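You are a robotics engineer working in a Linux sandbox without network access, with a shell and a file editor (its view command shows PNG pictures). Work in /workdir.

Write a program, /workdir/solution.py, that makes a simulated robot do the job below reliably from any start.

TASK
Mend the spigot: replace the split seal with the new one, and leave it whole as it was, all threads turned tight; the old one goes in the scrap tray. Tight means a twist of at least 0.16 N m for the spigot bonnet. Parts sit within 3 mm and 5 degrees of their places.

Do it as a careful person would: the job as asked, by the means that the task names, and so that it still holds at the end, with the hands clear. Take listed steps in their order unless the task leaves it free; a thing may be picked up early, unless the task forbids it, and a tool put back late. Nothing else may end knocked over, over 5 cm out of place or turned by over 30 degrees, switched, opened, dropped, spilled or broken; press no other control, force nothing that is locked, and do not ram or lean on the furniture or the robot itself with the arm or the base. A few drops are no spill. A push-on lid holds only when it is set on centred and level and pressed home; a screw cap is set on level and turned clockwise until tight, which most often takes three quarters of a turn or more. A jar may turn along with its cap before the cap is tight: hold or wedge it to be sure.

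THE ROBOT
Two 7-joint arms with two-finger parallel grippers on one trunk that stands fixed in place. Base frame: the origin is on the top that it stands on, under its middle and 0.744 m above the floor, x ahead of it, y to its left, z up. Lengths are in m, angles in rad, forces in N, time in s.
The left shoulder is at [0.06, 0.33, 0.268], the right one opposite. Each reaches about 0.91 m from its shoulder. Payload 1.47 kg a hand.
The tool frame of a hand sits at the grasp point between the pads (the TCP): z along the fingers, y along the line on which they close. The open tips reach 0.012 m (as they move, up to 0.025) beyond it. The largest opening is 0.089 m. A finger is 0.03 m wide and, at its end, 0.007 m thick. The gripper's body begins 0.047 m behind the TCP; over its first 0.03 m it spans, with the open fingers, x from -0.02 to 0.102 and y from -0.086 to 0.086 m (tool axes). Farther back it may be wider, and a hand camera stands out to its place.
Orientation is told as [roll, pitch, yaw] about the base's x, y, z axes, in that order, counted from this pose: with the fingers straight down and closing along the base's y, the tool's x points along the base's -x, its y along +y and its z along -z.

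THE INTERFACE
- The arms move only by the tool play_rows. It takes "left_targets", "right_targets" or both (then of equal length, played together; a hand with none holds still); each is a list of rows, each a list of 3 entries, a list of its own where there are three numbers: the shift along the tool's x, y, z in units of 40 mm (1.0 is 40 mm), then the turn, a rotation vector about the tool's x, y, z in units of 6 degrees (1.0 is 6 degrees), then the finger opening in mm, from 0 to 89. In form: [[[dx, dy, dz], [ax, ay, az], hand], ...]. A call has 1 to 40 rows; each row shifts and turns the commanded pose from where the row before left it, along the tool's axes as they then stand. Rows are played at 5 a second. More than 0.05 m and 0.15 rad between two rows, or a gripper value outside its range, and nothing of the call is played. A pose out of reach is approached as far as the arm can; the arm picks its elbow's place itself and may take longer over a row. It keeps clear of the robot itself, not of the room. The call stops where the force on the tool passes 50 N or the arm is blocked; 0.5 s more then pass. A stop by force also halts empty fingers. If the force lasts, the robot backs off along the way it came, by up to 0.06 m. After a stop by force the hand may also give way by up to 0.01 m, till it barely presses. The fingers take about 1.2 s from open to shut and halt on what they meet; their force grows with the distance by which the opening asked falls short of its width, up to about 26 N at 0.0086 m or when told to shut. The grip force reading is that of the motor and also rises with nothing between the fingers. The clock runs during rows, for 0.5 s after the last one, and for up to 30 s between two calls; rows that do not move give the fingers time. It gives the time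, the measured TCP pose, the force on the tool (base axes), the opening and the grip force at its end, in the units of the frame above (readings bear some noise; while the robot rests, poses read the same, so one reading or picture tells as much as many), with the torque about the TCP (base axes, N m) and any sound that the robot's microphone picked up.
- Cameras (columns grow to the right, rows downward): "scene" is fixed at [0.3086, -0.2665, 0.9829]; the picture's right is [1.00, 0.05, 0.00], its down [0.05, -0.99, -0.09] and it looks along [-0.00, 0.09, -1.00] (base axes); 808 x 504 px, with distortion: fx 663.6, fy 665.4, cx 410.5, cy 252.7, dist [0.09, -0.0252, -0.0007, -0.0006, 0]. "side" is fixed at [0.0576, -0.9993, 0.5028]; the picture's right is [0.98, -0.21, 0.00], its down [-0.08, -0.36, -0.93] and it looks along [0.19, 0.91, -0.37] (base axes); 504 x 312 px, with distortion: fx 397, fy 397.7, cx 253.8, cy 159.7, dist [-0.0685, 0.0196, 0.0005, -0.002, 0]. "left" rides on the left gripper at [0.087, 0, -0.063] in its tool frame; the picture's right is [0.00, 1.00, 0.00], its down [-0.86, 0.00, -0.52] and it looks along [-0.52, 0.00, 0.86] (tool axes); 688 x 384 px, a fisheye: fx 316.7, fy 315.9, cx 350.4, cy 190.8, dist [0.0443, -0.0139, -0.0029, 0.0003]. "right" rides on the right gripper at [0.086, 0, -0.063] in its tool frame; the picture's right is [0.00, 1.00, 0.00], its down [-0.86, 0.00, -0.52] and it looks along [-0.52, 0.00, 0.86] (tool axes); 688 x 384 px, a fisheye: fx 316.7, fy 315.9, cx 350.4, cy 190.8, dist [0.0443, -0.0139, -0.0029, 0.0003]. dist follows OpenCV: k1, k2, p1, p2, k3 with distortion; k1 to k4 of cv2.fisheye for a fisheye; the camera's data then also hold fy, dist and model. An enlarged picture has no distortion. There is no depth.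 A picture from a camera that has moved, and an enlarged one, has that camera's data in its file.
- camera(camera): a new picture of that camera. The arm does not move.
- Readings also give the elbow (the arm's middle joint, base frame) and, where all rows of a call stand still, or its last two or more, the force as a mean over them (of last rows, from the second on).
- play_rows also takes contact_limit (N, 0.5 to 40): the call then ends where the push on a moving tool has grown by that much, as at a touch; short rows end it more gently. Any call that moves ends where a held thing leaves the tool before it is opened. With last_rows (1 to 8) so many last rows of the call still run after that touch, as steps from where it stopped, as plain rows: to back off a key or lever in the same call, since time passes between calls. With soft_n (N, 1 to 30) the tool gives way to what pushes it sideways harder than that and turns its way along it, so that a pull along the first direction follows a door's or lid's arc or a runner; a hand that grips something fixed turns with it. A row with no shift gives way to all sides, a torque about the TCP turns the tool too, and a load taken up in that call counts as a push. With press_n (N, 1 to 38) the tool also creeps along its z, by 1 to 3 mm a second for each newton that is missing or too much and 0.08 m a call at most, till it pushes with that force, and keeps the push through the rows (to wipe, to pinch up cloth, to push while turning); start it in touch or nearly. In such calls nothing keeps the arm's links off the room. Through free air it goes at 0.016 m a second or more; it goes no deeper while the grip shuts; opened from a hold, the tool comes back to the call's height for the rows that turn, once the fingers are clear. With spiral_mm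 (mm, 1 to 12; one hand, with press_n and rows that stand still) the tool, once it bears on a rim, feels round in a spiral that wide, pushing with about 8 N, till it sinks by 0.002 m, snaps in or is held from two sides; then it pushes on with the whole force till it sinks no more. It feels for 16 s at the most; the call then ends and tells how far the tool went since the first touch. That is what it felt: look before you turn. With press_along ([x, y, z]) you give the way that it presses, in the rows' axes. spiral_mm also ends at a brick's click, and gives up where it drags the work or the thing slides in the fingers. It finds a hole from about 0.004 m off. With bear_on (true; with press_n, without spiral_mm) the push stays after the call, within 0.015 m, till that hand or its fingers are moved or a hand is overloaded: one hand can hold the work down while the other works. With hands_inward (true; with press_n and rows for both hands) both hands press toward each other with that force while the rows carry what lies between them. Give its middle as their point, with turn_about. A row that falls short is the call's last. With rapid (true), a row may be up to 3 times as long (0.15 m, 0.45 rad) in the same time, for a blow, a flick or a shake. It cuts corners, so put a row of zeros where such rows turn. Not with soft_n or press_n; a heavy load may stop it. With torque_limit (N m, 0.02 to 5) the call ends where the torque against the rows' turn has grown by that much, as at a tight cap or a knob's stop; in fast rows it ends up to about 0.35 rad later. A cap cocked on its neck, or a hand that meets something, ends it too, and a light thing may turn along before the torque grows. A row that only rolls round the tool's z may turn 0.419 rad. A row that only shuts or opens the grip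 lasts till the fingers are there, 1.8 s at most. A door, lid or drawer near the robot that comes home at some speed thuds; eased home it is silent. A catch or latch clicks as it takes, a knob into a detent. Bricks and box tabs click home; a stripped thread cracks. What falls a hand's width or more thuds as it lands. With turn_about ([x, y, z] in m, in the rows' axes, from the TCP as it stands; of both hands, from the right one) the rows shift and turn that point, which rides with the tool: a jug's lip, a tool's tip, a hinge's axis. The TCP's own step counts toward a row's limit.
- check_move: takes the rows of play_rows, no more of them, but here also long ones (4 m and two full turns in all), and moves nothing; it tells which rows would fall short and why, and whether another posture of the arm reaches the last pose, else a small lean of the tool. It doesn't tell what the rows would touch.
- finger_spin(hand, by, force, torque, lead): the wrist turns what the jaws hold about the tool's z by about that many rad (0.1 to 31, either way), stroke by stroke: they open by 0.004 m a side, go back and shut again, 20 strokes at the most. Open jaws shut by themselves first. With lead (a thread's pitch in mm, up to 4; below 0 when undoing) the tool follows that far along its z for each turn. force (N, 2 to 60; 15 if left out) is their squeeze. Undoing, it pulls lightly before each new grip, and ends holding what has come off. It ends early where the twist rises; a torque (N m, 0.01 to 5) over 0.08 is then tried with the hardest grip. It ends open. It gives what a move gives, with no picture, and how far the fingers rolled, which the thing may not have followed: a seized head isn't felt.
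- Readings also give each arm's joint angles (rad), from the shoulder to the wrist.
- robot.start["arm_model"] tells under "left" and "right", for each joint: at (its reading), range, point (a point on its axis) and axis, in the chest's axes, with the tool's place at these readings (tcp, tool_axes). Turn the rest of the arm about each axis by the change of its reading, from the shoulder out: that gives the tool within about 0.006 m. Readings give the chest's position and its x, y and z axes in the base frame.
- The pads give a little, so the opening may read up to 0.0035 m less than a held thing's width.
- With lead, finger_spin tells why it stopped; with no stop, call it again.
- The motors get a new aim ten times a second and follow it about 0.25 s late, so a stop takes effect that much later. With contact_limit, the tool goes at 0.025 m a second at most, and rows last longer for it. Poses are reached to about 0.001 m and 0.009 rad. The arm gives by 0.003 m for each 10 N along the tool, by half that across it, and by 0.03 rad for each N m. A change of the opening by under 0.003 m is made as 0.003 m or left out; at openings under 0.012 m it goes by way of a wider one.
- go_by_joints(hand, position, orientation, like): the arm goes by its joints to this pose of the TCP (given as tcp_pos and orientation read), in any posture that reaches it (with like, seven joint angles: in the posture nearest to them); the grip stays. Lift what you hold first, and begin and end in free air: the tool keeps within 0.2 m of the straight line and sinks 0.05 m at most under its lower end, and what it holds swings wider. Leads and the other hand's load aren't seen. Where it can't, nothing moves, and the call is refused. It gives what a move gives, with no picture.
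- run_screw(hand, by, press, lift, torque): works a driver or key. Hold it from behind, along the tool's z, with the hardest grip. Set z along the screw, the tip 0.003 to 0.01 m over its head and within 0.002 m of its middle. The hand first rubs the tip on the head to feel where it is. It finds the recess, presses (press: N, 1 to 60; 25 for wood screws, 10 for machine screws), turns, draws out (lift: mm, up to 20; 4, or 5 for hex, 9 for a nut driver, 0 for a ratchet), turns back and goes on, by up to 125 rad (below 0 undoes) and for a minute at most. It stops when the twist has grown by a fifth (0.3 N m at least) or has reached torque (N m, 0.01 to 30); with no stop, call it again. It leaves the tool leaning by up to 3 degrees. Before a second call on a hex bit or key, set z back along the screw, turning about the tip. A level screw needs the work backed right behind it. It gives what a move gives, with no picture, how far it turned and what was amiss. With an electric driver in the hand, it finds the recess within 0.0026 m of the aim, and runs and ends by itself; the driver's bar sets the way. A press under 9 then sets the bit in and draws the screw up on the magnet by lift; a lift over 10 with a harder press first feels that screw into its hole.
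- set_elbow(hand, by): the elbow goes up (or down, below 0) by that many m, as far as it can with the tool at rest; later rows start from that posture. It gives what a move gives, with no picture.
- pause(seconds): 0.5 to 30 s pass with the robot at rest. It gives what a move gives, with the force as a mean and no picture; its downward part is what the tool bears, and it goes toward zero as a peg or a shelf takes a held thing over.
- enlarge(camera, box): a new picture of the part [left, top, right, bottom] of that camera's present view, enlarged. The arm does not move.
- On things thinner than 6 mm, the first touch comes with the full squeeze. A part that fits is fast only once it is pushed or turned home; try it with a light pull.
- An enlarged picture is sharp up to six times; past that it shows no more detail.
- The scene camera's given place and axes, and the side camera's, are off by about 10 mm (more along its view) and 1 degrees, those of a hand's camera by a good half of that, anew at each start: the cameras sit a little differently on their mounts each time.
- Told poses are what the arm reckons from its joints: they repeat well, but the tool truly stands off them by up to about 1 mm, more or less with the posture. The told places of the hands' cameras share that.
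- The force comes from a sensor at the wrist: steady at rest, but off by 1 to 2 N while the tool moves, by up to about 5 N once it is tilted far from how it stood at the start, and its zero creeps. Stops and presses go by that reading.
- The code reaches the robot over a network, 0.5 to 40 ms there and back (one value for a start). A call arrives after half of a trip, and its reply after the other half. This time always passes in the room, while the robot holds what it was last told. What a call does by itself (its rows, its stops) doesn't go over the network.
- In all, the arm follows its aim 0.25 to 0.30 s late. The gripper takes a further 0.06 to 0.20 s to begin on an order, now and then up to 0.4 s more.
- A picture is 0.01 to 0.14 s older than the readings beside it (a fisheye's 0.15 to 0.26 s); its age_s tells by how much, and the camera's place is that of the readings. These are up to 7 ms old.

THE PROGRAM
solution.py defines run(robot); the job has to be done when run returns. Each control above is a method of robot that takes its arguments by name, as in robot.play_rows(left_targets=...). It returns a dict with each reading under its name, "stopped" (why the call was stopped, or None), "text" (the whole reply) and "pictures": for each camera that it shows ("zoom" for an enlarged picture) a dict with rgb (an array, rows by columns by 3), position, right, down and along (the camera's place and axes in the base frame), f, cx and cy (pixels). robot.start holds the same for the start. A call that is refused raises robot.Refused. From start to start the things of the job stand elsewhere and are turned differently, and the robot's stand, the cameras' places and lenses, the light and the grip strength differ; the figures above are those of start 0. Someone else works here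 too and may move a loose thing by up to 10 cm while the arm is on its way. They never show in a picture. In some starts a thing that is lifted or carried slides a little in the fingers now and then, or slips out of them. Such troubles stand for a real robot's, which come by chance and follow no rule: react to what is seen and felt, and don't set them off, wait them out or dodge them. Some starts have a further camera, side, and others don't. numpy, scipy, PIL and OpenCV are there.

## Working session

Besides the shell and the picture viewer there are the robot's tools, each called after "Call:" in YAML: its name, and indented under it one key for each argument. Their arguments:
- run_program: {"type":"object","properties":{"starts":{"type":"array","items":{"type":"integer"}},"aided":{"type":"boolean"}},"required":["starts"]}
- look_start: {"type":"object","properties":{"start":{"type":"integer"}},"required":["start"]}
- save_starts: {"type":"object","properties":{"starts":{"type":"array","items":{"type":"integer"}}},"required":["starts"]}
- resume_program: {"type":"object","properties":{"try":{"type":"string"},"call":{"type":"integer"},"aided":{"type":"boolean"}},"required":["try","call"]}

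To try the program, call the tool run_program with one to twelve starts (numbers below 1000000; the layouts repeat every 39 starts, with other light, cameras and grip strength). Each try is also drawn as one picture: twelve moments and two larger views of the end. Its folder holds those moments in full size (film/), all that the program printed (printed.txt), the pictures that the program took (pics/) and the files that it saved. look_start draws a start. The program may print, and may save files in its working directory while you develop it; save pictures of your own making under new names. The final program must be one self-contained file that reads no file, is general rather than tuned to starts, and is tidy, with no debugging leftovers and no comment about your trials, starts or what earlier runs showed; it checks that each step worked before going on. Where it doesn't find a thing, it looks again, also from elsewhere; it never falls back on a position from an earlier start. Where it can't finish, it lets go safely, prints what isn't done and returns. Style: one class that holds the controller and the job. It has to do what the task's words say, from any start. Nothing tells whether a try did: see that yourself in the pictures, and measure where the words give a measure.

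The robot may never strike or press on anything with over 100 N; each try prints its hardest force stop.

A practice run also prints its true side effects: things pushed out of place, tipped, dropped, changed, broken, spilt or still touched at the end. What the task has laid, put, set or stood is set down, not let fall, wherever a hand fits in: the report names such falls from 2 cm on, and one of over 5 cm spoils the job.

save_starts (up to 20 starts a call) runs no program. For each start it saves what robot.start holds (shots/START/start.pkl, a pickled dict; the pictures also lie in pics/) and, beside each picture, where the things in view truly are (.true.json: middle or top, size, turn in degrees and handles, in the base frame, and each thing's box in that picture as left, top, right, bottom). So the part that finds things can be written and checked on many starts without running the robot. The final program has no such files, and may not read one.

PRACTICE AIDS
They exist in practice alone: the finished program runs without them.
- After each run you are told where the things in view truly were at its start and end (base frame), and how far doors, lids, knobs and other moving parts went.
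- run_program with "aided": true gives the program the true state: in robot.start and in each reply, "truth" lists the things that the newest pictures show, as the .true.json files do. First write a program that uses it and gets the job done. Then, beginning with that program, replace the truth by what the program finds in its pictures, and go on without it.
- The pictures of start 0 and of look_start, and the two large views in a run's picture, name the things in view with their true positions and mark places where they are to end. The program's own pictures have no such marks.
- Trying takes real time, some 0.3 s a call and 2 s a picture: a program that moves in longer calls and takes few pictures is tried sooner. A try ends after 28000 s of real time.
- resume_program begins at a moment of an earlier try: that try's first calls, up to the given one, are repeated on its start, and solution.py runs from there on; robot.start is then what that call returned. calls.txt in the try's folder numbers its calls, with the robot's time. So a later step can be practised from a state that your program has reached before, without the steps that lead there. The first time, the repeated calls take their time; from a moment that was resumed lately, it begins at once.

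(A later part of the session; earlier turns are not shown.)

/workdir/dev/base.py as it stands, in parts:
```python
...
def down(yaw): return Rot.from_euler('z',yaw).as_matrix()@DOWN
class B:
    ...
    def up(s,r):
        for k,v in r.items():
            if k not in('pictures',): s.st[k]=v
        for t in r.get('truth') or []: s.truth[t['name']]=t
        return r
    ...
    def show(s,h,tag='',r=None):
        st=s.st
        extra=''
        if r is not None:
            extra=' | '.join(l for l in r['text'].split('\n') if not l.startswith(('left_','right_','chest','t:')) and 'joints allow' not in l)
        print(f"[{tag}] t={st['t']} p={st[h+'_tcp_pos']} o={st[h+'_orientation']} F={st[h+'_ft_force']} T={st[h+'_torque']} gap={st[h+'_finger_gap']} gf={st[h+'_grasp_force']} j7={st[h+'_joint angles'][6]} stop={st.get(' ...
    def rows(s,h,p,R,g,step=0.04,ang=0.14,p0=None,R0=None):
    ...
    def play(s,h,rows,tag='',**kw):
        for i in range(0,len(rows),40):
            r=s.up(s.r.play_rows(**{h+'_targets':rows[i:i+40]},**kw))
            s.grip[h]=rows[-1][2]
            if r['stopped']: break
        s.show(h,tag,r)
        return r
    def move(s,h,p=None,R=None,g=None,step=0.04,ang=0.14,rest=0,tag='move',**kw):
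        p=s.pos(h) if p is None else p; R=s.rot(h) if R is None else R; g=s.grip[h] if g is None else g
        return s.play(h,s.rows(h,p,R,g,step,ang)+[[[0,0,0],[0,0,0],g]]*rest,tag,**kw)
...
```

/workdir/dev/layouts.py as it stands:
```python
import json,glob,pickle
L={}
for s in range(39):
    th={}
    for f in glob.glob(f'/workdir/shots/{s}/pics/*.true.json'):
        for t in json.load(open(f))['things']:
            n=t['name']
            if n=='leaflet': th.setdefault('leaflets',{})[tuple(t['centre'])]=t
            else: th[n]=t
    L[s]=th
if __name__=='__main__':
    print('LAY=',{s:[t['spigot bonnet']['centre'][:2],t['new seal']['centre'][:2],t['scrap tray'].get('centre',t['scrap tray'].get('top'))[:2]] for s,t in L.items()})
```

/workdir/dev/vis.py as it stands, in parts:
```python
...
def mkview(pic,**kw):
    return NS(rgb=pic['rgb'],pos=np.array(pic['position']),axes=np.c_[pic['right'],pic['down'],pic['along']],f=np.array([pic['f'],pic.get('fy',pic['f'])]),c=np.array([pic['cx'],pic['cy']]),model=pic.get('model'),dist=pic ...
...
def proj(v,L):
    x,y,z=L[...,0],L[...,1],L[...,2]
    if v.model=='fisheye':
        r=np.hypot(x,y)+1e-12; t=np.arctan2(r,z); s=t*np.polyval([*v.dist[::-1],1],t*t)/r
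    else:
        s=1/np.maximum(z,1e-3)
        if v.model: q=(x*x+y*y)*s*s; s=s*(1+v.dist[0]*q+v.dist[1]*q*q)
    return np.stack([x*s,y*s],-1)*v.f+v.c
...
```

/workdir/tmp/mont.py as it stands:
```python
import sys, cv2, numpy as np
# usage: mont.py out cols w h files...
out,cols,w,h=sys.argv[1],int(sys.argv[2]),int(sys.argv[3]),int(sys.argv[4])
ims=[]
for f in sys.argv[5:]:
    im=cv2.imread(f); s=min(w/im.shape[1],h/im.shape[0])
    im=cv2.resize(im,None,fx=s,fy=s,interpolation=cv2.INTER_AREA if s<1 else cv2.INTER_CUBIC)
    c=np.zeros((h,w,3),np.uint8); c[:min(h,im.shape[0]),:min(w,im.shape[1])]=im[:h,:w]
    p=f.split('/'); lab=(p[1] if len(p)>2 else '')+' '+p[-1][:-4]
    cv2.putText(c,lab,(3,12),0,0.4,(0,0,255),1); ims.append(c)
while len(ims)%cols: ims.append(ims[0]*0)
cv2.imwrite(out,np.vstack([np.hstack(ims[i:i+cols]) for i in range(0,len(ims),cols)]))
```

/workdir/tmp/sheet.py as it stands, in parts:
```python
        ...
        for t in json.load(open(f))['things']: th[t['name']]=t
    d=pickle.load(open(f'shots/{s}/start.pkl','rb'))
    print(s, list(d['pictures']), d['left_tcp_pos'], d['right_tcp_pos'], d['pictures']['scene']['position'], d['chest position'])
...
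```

View /workdir/tmp/g22.png

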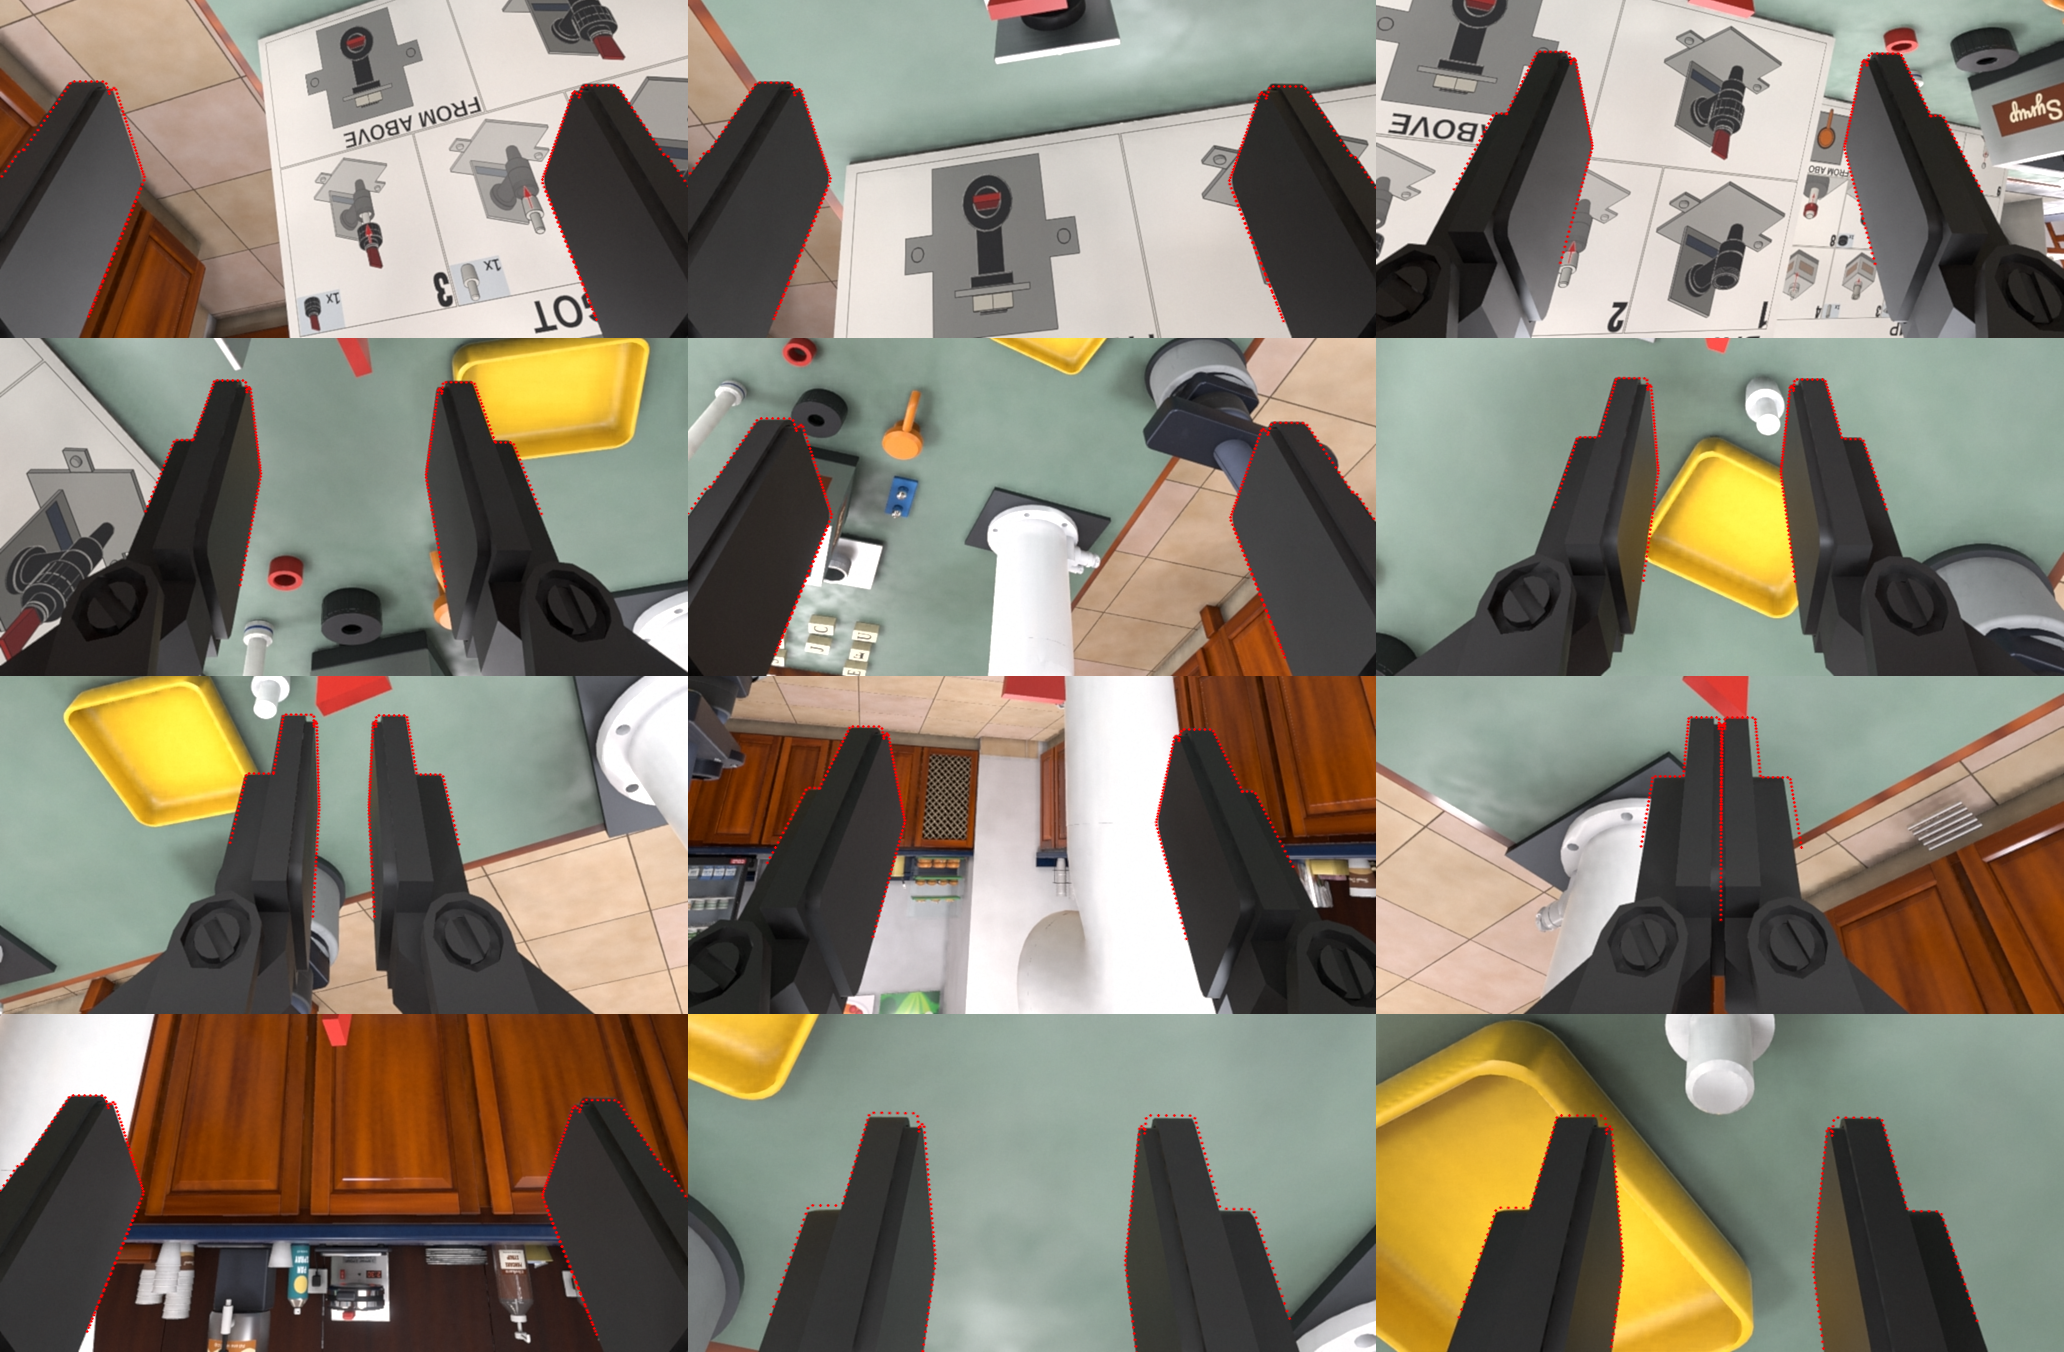

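View /workdir/tmp/a.png

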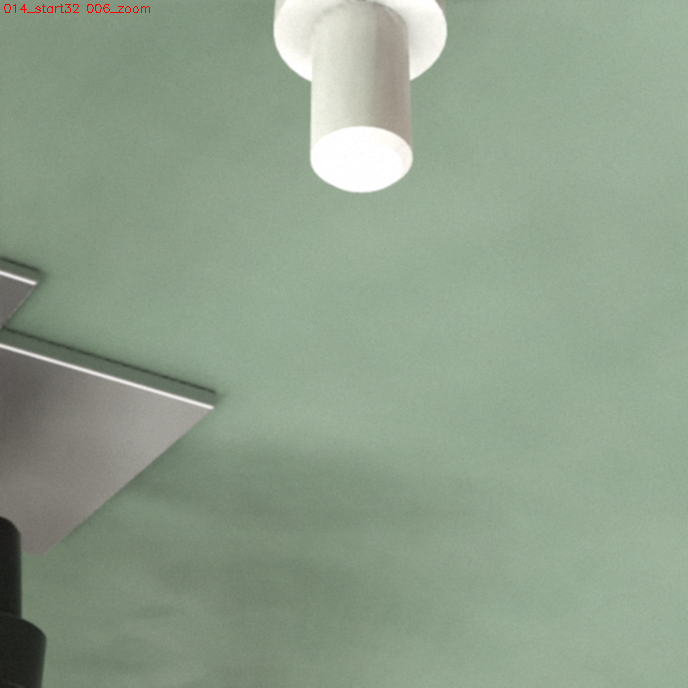

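```bash
cd /workdir && cat > tmp/col.py <<'E'
import sys; sys.path.insert(0,'dev')
from vis import *
from layouts import L
tiles=[]
for s in range(39):
    st=pickle.load(open(f'shots/{s}/start.pkl','rb')); row=[]
    for cam in('scene','left','right'):
        v=mkview(st['pictures'][cam]); c=np.array(L[s]['spigot bonnet']['centre'])
        u=proj(v,(c-v.pos)@v.axes)
        im=cv2.getRectSubPix(v.rgb,(160,160),tuple(np.clip(u,-500,1500).astype(float))).copy()
        cv2.putText(im,f'{s}{cam[0]}',(2,12),0,0.45,(0,0,255),1); tiles.append(im)
tiles+=[tiles[0]*0]*3
cv2.imwrite('tmp/a.png',np.vstack([np.hstack(tiles[i:i+12]) for i in range(0,120,12)])[...,::-1])
E
python tmp/col.py
```

```text
(no output)
```

View /workdir/tmp/a.png

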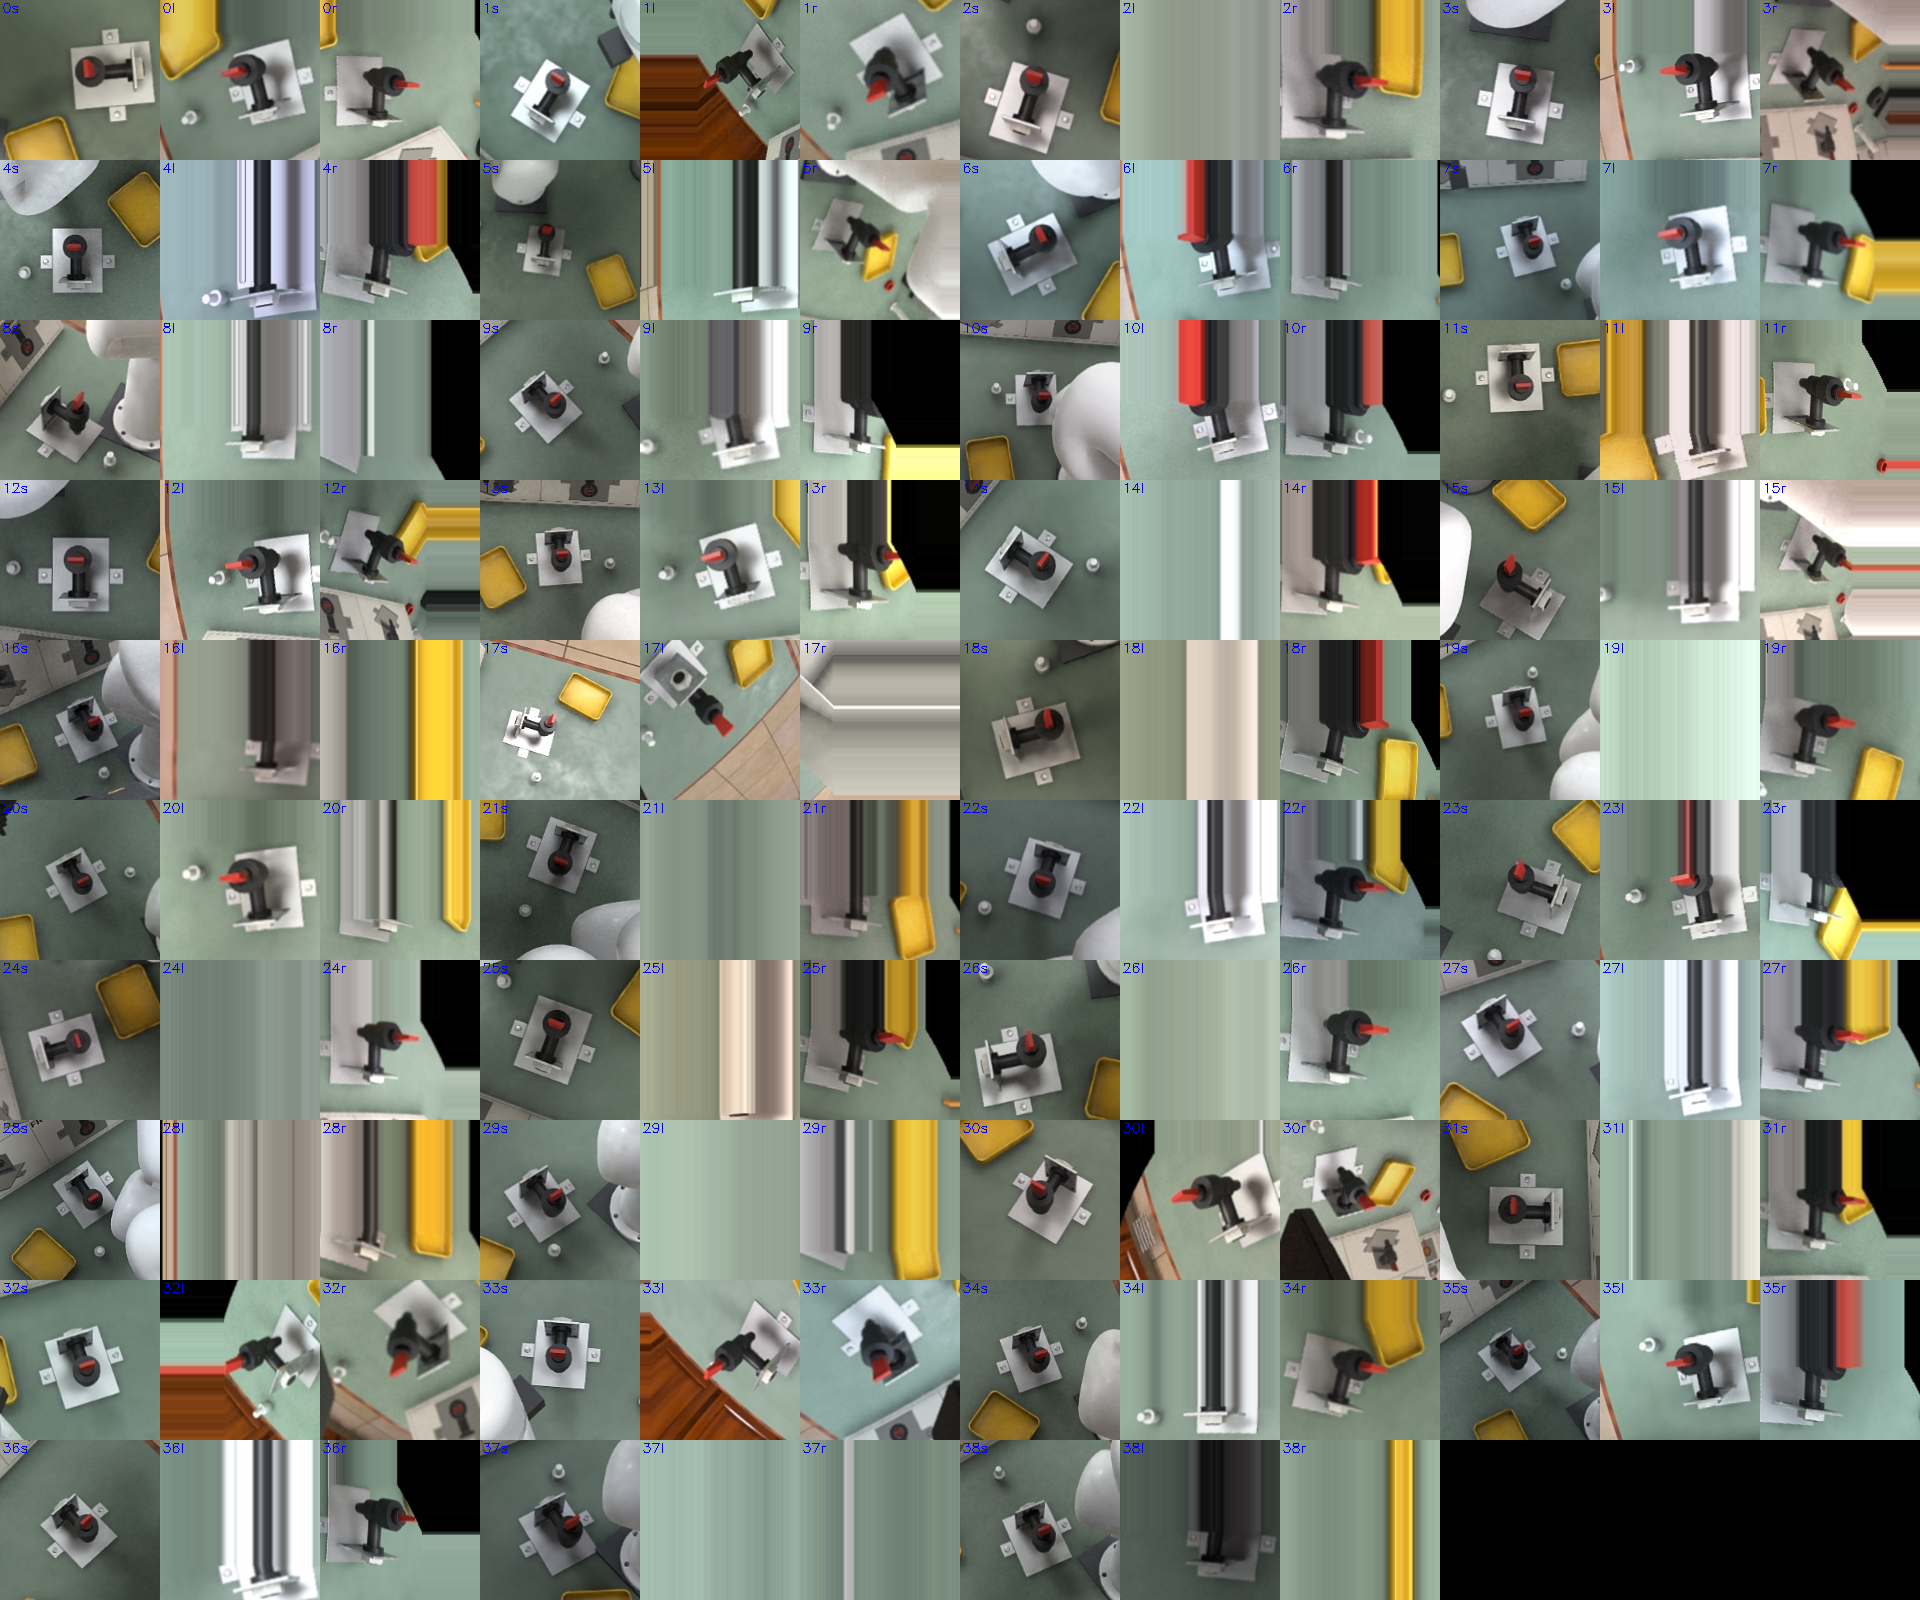

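```bash
cd /workdir && ls runs/00[3-7]*/pics/*zoom.png runs/01[01]*/pics/*zoom.png 2>/dev/null | wc -l; python tmp/mont.py tmp/a.png 5 400 400 $(ls runs/00[4-7]*/pics/*zoom.png runs/01[01]*/pics/*zoom.png 2>/dev/null | head -25)
```

```text
20
```

View /workdir/tmp/a.png

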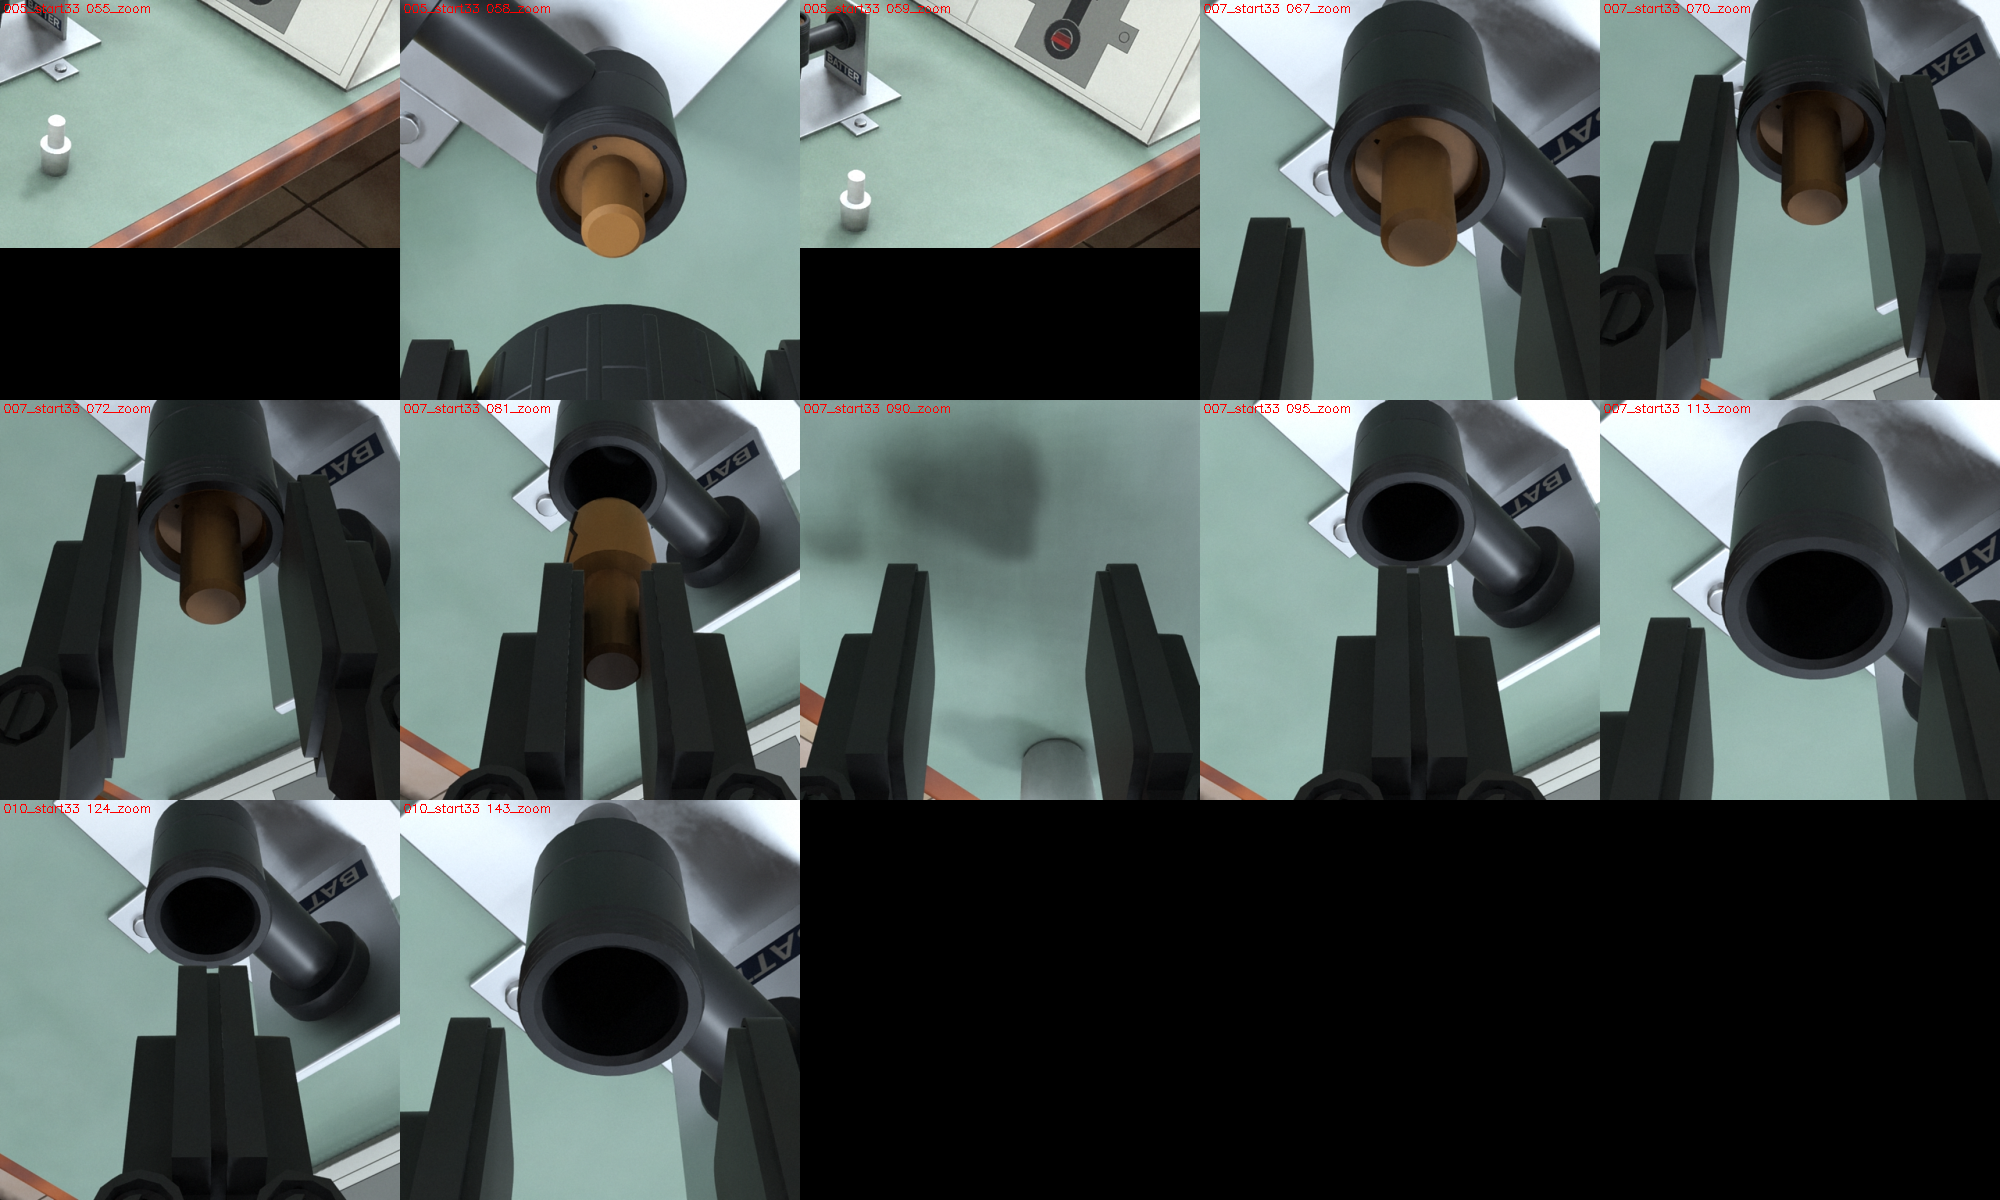

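```bash
cd /workdir && python tmp/mont.py tmp/a.png 2 900 680 runs/013_start22/film/10_63s.png runs/013_start22/film/02_11s.png runs/014_start32/film/0[12]_*.png; python -c "
import pickle,numpy as np
st=pickle.load(open('shots/0/start.pkl','rb'))
print(st.keys()); print(st['arm_model']['left'])
for s in (1,3,17,30,32):
    st=pickle.load(open(f'shots/{s}/start.pkl','rb')); print(s,[st[h+k] for h in('left','right') for k in('_tcp_pos','_orientation','_joint angles')])
"
```

```text
dict_keys(['stopped', 'text', 't', 'left_tcp_pos', 'left_orientation', 'left_ft_force', 'left_torque', 'left_finger_gap', 'left_grasp_force', 'left_joint angles', 'left_elbow', 'right_tcp_pos', 'right_orientation', 'right_ft_force', 'right_torque', 'right_finger_gap', 'right_grasp_force', 'right_joint angles', 'right_elbow', 'chest position', 'chest axes', 'pictures', 'arm_model'])
{'at': [0.86603, -0.04224, 0.09669, 1.54758, 0.00401, 1.63555, -2.17904], 'range': [[-3.05433, 3.05433], [-2.02458, 2.05949], [-3.05433, 3.05433], [-0.05236, 3.15905], [-3.05433, 3.05433], [-1.65806, 3.10669], [-3.05433, 3.05433]], 'point': [[0.06, 0.33, 0.0], [0.06, 0.33, 0.0], [0.052, 0.3394, 0.2928], [0.082, 0.2964, 0.295], [0.2741, 0.0198, 0.3946], [0.2741, 0.0198, 0.3946], [0.3175, -0.0426, 0.2977]], 'axis': [[0.0, 0.0, -1.0], [0.7617, 0.6479, 0.0], [0.0273, -0.0321, -0.9991], [0.8206, 0.5715, 0.0041], [-0.57, 0.819, -0.0652], [0.8208, 0.5712, 0.0001], [-0.0004, 0.0004, 1.0]], 'slides': [False, False, False, False, False, False, False], 'tcp': [0.3176, -0.0427, 0.1479], 'tool_axes': [[-1.0, 0.0002, -0.0004], [0.0002, 1.0, -0.0004], [0.0004, -0.0004, -1.0]]}
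1 [[0.3886, -0.0499, 0.3351], [0.0, 0.0, 0.0], [0.698, 0.082, 0.169, 1.639, -0.014, 1.422, -2.274], [0.3561, -0.5359, 0.3385], [0.002, 0.0, 0.002], [-0.951, -0.417, 0.271, 2.114, 0.112, 1.433, 2.424]]
3 [[0.3156, -0.0508, 0.3884], [0.004, -0.004, -0.005], [0.962, -0.045, 0.019, 1.632, -0.003, 1.557, -2.166], [0.0686, -0.7301, 0.3046], [0.0, 0.0, 0.0], [-1.487, -0.267, -0.056, 2.096, -0.016, 1.312, 1.606]]
17 [[0.3672, 0.4959, 0.3247], [0.0, 0.0, 0.0], [-0.438, -0.442, -0.045, 2.187, -0.019, 1.396, 2.667], [0.3903, 0.0314, 0.3108], [0.0, 0.001, 0.0], [0.756, 0.033, 0.075, 1.765, -0.003, 1.344, -2.311]]
30 [[0.3841, -0.0749, 0.3474], [0.0, 0.002, 0.0], [0.846, 0.147, 0.054, 1.522, -0.007, 1.475, -2.241], [0.0681, -0.7305, 0.3828], [0.0, 0.0, 0.0], [-1.489, -0.248, -0.052, 1.855, -0.012, 1.532, 1.604]]
32 [[0.4629, -0.0082, 0.312], [0.0, 0.0, 0.0], [0.522, 0.164, 0.195, 1.604, -0.033, 1.377, -2.421], [0.2653, -0.4118, 0.3083], [0.0, 0.0, 0.0], [-0.922, -0.983, 0.319, 2.505, 0.265, 1.595, 2.409]]
```

View /workdir/tmp/a.png

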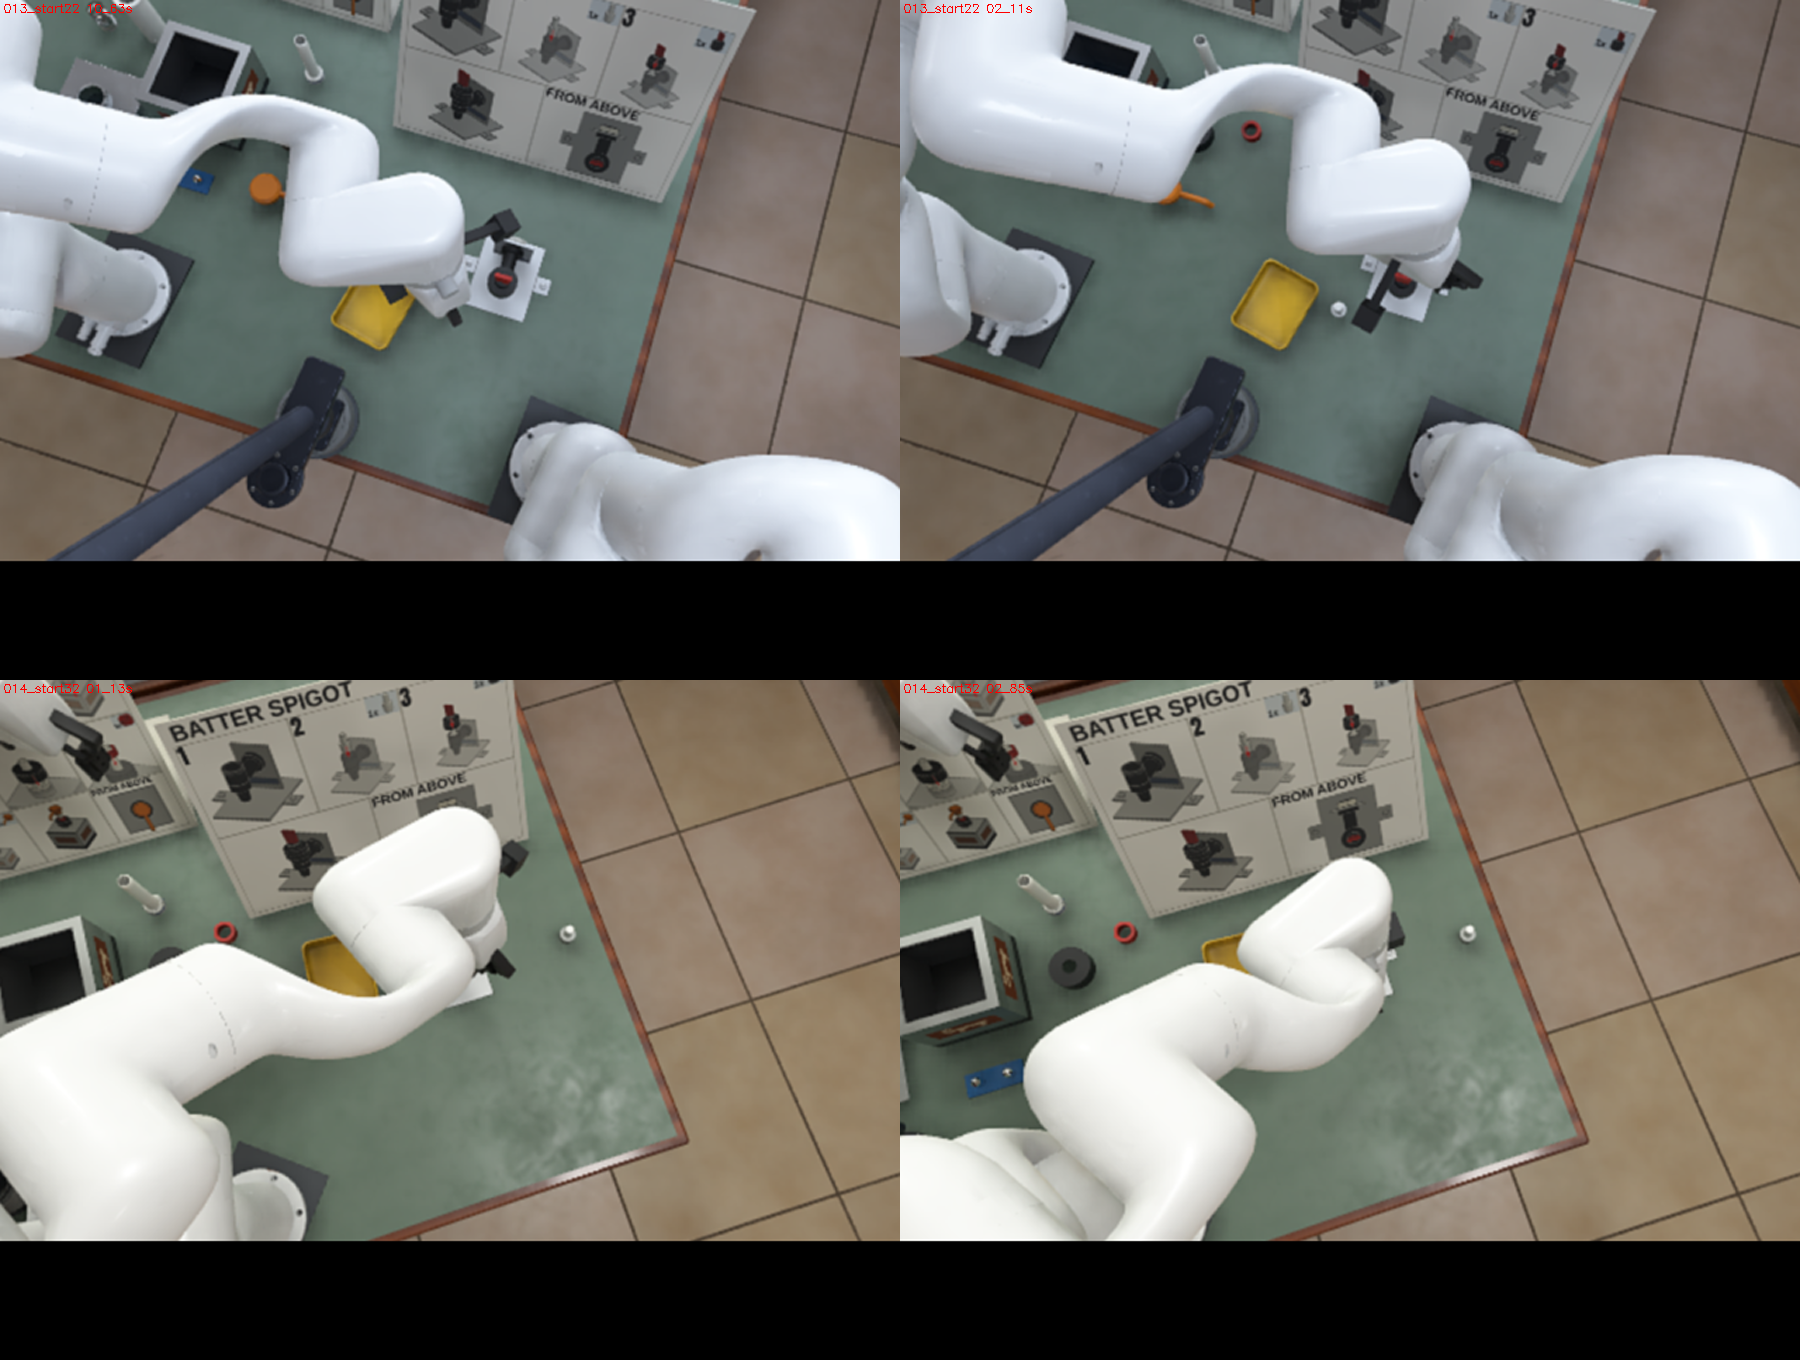

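```bash
cd /workdir && cat > tmp/col.py <<'E'
import sys; sys.path.insert(0,'dev')
from vis import *
from layouts import L
np.set_printoptions(precision=2,suppress=True,linewidth=200)
out={}
def feat(l): return np.array([l[1]-(l[0]+l[2])/2,l[0]-l[2],l[1],l[0]-l[1],l[1]-l[2]])
for s in range(39):
    st=pickle.load(open(f'shots/{s}/start.pkl','rb'))
    for cam in st['pictures']:
        rgb=st['pictures'][cam]['rgb']
        log=np.log(cv2.GaussianBlur(rgb.astype(np.float32),(0,0),0.8)+6); r,g,b=log.transpose(2,0,1)
        green,warm=g-(r+b)/2,r-b
        lk=(green>0.06)&(green<0.25)&(abs(warm)<0.45)&(g>np.log(50))
        ref=np.median(log[lk],axis=0); out.setdefault('table '+cam,[]).append(np.r_[feat(ref),lk.mean(),np.std(green[lk]),np.std(warm[lk])])
        d=log-ref; F=np.stack(feat(d.transpose(2,0,1)),-1)
        m=(F[...,2]>0.2)&(abs(F[...,1])<0.3)&(F[...,0]<-0.05)
        if m.any(): out.setdefault('white',[]).append(np.median(F[m],axis=0))
        m=(F[...,4]>0.7)&(F[...,3]<0.6)
        if m.sum()>300: out.setdefault('yellow',[]).append(np.median(F[m],axis=0))
        m=(F[...,4]<0.2)&(F[...,3]>0.6)
        if m.sum()>20 and cam=='scene': out.setdefault('red',[]).append(np.median(F[m],axis=0))
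for k,v in out.items(): print(k,len(v)); print(np.percentile(v,[0,10,50,90,100],axis=0))
for f,pts in [('runs/007_start33/pics/081_zoom.png',[(380,220),(360,310),(370,400),(365,460)]),('runs/005_start33/pics/058_zoom.png',[(365,410),(365,310),(310,290)]),('runs/007_start33/pics/090_zoom.png',[(435,620),(435,670)])]:
    rgb=cv2.imread(f)[...,::-1]
    log=np.log(cv2.GaussianBlur(rgb.astype(np.float32),(0,0),2)+6); r,g,b=log.transpose(2,0,1); green,warm=g-(r+b)/2,r-b
    lk=(green>0.06)&(green<0.25)&(abs(warm)<0.45)&(g>np.log(50)); ref=np.median(log[lk],axis=0)
    for x,y in pts: print(f[-12:],rgb[y,x],feat(log[y,x]-ref))
E
python tmp/col.py
```

```text
table scene 39
[[ 0.08 -0.16  4.51 -0.2   0.03  0.17  0.01  0.02]
 [ 0.1  -0.08  4.59 -0.16  0.07  0.19  0.01  0.02]
 [ 0.11 -0.02  4.71 -0.13  0.1   0.24  0.01  0.03]
 [ 0.13  0.04  4.91 -0.09  0.14  0.29  0.02  0.04]
 [ 0.15  0.1   5.16 -0.07  0.17  0.33  0.03  0.13]]
white 154
[[-0.13 -0.02  0.21  0.08 -0.14]
 [-0.11  0.02  0.25  0.11 -0.1 ]
 [-0.1   0.07  0.33  0.13 -0.06]
 [-0.09  0.1   0.59  0.15 -0.04]
 [-0.07  0.12  0.71  0.17 -0.03]]
yellow 122
[[ 0.09  1.09 -0.47  0.27  0.73]
 [ 0.22  1.15 -0.18  0.31  0.79]
 [ 0.3   1.28  0.04  0.34  0.93]
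 [ 0.36  1.41  0.27  0.39  1.06]
 [ 0.44  1.55  0.39  0.57  1.19]]
red 39
[[-0.45  0.69 -1.21  0.64 -0.07]
 [-0.43  0.78 -1.09  0.67 -0.04]
 [-0.4   0.79 -0.91  0.75 -0.02]
 [-0.31  0.8  -0.81  0.81  0.11]
 [-0.25  0.82 -0.64  0.85  0.14]]
table right 39
[[ 0.07 -0.14  4.94 -0.17  0.03  0.05  0.01  0.01]
 [ 0.09 -0.1   4.98 -0.16  0.06  0.08  0.01  0.02]
 [ 0.11 -0.03  5.13 -0.12  0.09  0.11  0.01  0.03]
 [ 0.12  0.05  5.27 -0.07  0.13  0.19  0.02  0.05]
 [ 0.13  0.08  5.41 -0.04  0.14  0.41  0.02  0.08]]
table left 39
[[ 0.06 -0.19  4.45 -0.19 -0.03  0.04  0.    0.01]
 [ 0.09 -0.09  4.98 -0.16  0.06  0.15  0.01  0.01]
 [ 0.1  -0.03  5.14 -0.12  0.09  0.26  0.01  0.03]
 [ 0.12  0.05  5.26 -0.07  0.12  0.37  0.02  0.05]
 [ 0.13  0.14  5.38 -0.02  0.17  0.46  0.03  0.07]]
table side 39
[[ 0.07 -0.17  4.8  -0.19  0.01  0.04  0.01  0.03]
 [ 0.09 -0.08  4.93 -0.14  0.05  0.06  0.01  0.04]
 [ 0.1  -0.01  5.05 -0.11  0.1   0.12  0.02  0.05]
 [ 0.12  0.04  5.24 -0.07  0.12  0.19  0.02  0.08]
 [ 0.12  0.07  5.32 -0.06  0.14  0.21  0.03  0.09]]
081_zoom.png [84 59 31] [ 0.03  1.01 -0.96  0.48  0.53]
081_zoom.png [55 38 19] [-0.    1.05 -1.38  0.52  0.52]
081_zoom.png [45 33 20] [-0.    0.86 -1.52  0.43  0.42]
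081_zoom.png [40 35 34] [-0.14  0.29 -1.49  0.28  0.  ]
058_zoom.png [163 117  66] [-0.02  0.95 -0.37  0.5   0.46]
058_zoom.png [107  75  42] [-0.02  0.98 -0.8   0.51  0.47]
058_zoom.png [112  82  54] [-0.07  0.82 -0.73  0.48  0.33]
090_zoom.png [ 88 100  99] [-0.03  0.03 -0.3   0.05 -0.01]
090_zoom.png [108 122 121] [-0.05  0.04 -0.1   0.07 -0.03]
```

```bash
cd /workdir && cat > dev/e1.py <<'E'
def run(robot):
    b=B(robot); h='right'; Z=b.truth['new seal']['foot_top_z'][0]
    R=down(2.6); P=np.array([0.34,-0.5,Z+0.035])
    b.move(h,P+[0,0,0.2],down(1.2),0); b.move(h,P+[0,0,0.2],R); b.move(h,P,R,rest=2)
    z=lambda mm:[[0,0,mm/40],[0,0,0],0]
    b.play(h,[z(2)]*7+[z(0)]*2,'down14')
    b.play(h,[z(0)]*3,'zero'); b.play(h,[z(0)]*3,'zero')
    b.play(h,[z(1)]+[z(0)]*2,'+1'); b.play(h,[z(-1)]+[z(0)]*2,'-1')
    b.play(h,[z(-14)]+[z(0)]*2,'-14')
    for step in (0.5,1,2,5):
        b.play(h,[z(step)]*int(20/step),f'guard {step}',contact_limit=4)
        b.play(h,[z(0)]*3,'zero')
        b.play(h,[z(-10)]+[z(0)]*2,'-10')
    b.play(h,[z(1)]*25,'guard 20',contact_limit=20); b.play(h,[z(0)]*3,'zero'); b.play(h,[z(-10)]+[z(0)]*2,'-10')
    b.play(h,[z(0)]*15,'press',press_n=20); b.play(h,[z(0)]*3,'zero'); b.play(h,[z(-20)]+[z(0)]*2,'-20')
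    b.play(h,[z(-40)]+[z(0)]*2,'-40')
    for k in range(3):
        b.play(h,[[[0,0,0],[0,0,3.9],0]]*5+[z(0)]*2,'cw'); b.play(h,[[[0,0,0],[0,0,-3.9],0]]*5+[z(0)]*2,'ccw')
    for k in range(2):
        b.play(h,[[[0.5,0.5,0],[0,0,0],0]]*2+[z(0)]*2,'out'); b.play(h,[[[-.5,-.5,0],[0,0,0],0]]*2+[z(0)]*2,'back')
    r=robot.check_move(right_targets=[[[0,0,0],[0,0,3],50]]*20); print({k:v for k,v in r.items() if k!='truth'})
    r=robot.check_move(right_targets=[[[0,0,0],[0,0,1],50]]*2); print({k:v for k,v in r.items() if k!='truth'})
E
cat dev/base.py dev/e1.py > solution.py; sed -i 's/print(f"\[{tag}\]/open("log.txt","a").write("\\n"+f"[{tag}]/' solution.py
```

```text
(no output)
```

Call:
run_program:
  starts: [32]
  aided: true

```text
start 32: the program ran to its end; ended at 67 s after 40 calls; force stops 0; side effects: none; picture: runs/015_start32/film.png
truly, at the start (base frame, m): new seal middle [0.558, -0.582, 0.019], turned -75.0 degrees; spigot bonnet middle [0.441, -0.46, 0.101], turned -52.0 degrees; scrap tray top [0.395, -0.304, 0.001], turned 125.0 degrees; pump plunger middle [0.396, -0.017, 0.049], turned -52.0 degrees; leaflet middle [0.475, 0.205, 0.13], turned -52.0 degrees; portion ring middle [0.394, -0.127, 0.004], turned -52.0 degrees; collar nut middle [0.321, -0.083, 0.009], turned -52.0 degrees; syrup server middle [0.248, 0.026, 0.047], turned -52.0 degrees; scrap tray middle [0.395, -0.304, 0.008], turned -55.0 degrees; leaflet middle [0.63, -0.257, 0.13], turned -52.0 degrees; pump head middle [0.255, -0.16, 0.012], turned 38.0 degrees; pump cylinder middle [0.23, 0.177, 0.048], turned -52.0 degrees; valve ball middle [0.162, -0.068, 0.01], turned -52.0 degrees; ball rest middle [0.15, -0.052, 0.001], turned -52.0 degrees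; valve ball middle [0.138, -0.036, 0.01], turned -52.0 degrees
truly, at the end (base frame, m): new seal middle [0.558, -0.582, 0.019], turned -75.0 degrees; spigot bonnet middle [0.441, -0.46, 0.101], turned -52.0 degrees; scrap tray top [0.395, -0.304, 0.001], turned 125.0 degrees; scrap tray middle [0.395, -0.304, 0.008], turned -55.0 degrees; pump plunger middle [0.396, -0.017, 0.049], turned -52.0 degrees; leaflet middle [0.475, 0.205, 0.13], turned -52.0 degrees; portion ring middle [0.394, -0.127, 0.004], turned -52.0 degrees; collar nut middle [0.321, -0.083, 0.009], turned -52.0 degrees; syrup server middle [0.248, 0.026, 0.047], turned -52.0 degrees; leaflet middle [0.63, -0.257, 0.13], turned -52.0 degrees; pump head middle [0.255, -0.16, 0.012], turned 38.0 degrees; pump cylinder middle [0.23, 0.177, 0.048], turned -52.0 degrees; valve ball middle [0.162, -0.068, 0.01], turned -52.0 degrees; ball rest middle [0.15, -0.052, 0.001], turned -52.0 degrees; valve ball middle [0.138, -0.036, 0.01], turned -52.0 degrees
{'stopped': None, 'text': 'right hand would fall short: row 14, 15, 16, 17, 18, 19, 20 (row 14: joint 2, 7 at its end (1 is at the shoulder); short by 0.001 m and 0.349 rad; another posture of the arm reaches the last pose)', 'right hand would fall short': 'row 14, 15, 16, 17, 18, 19, 20 (row 14: joint 2, 7 at its end (1 is at the shoulder); short by 0.001 m and 0.349 rad; another posture of the arm reaches the last pose)', 'pictures': {}}
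{'stopped': None, 'text': 'every row is in reach', 'every row is in reach': '', 'pictures': {}}
```

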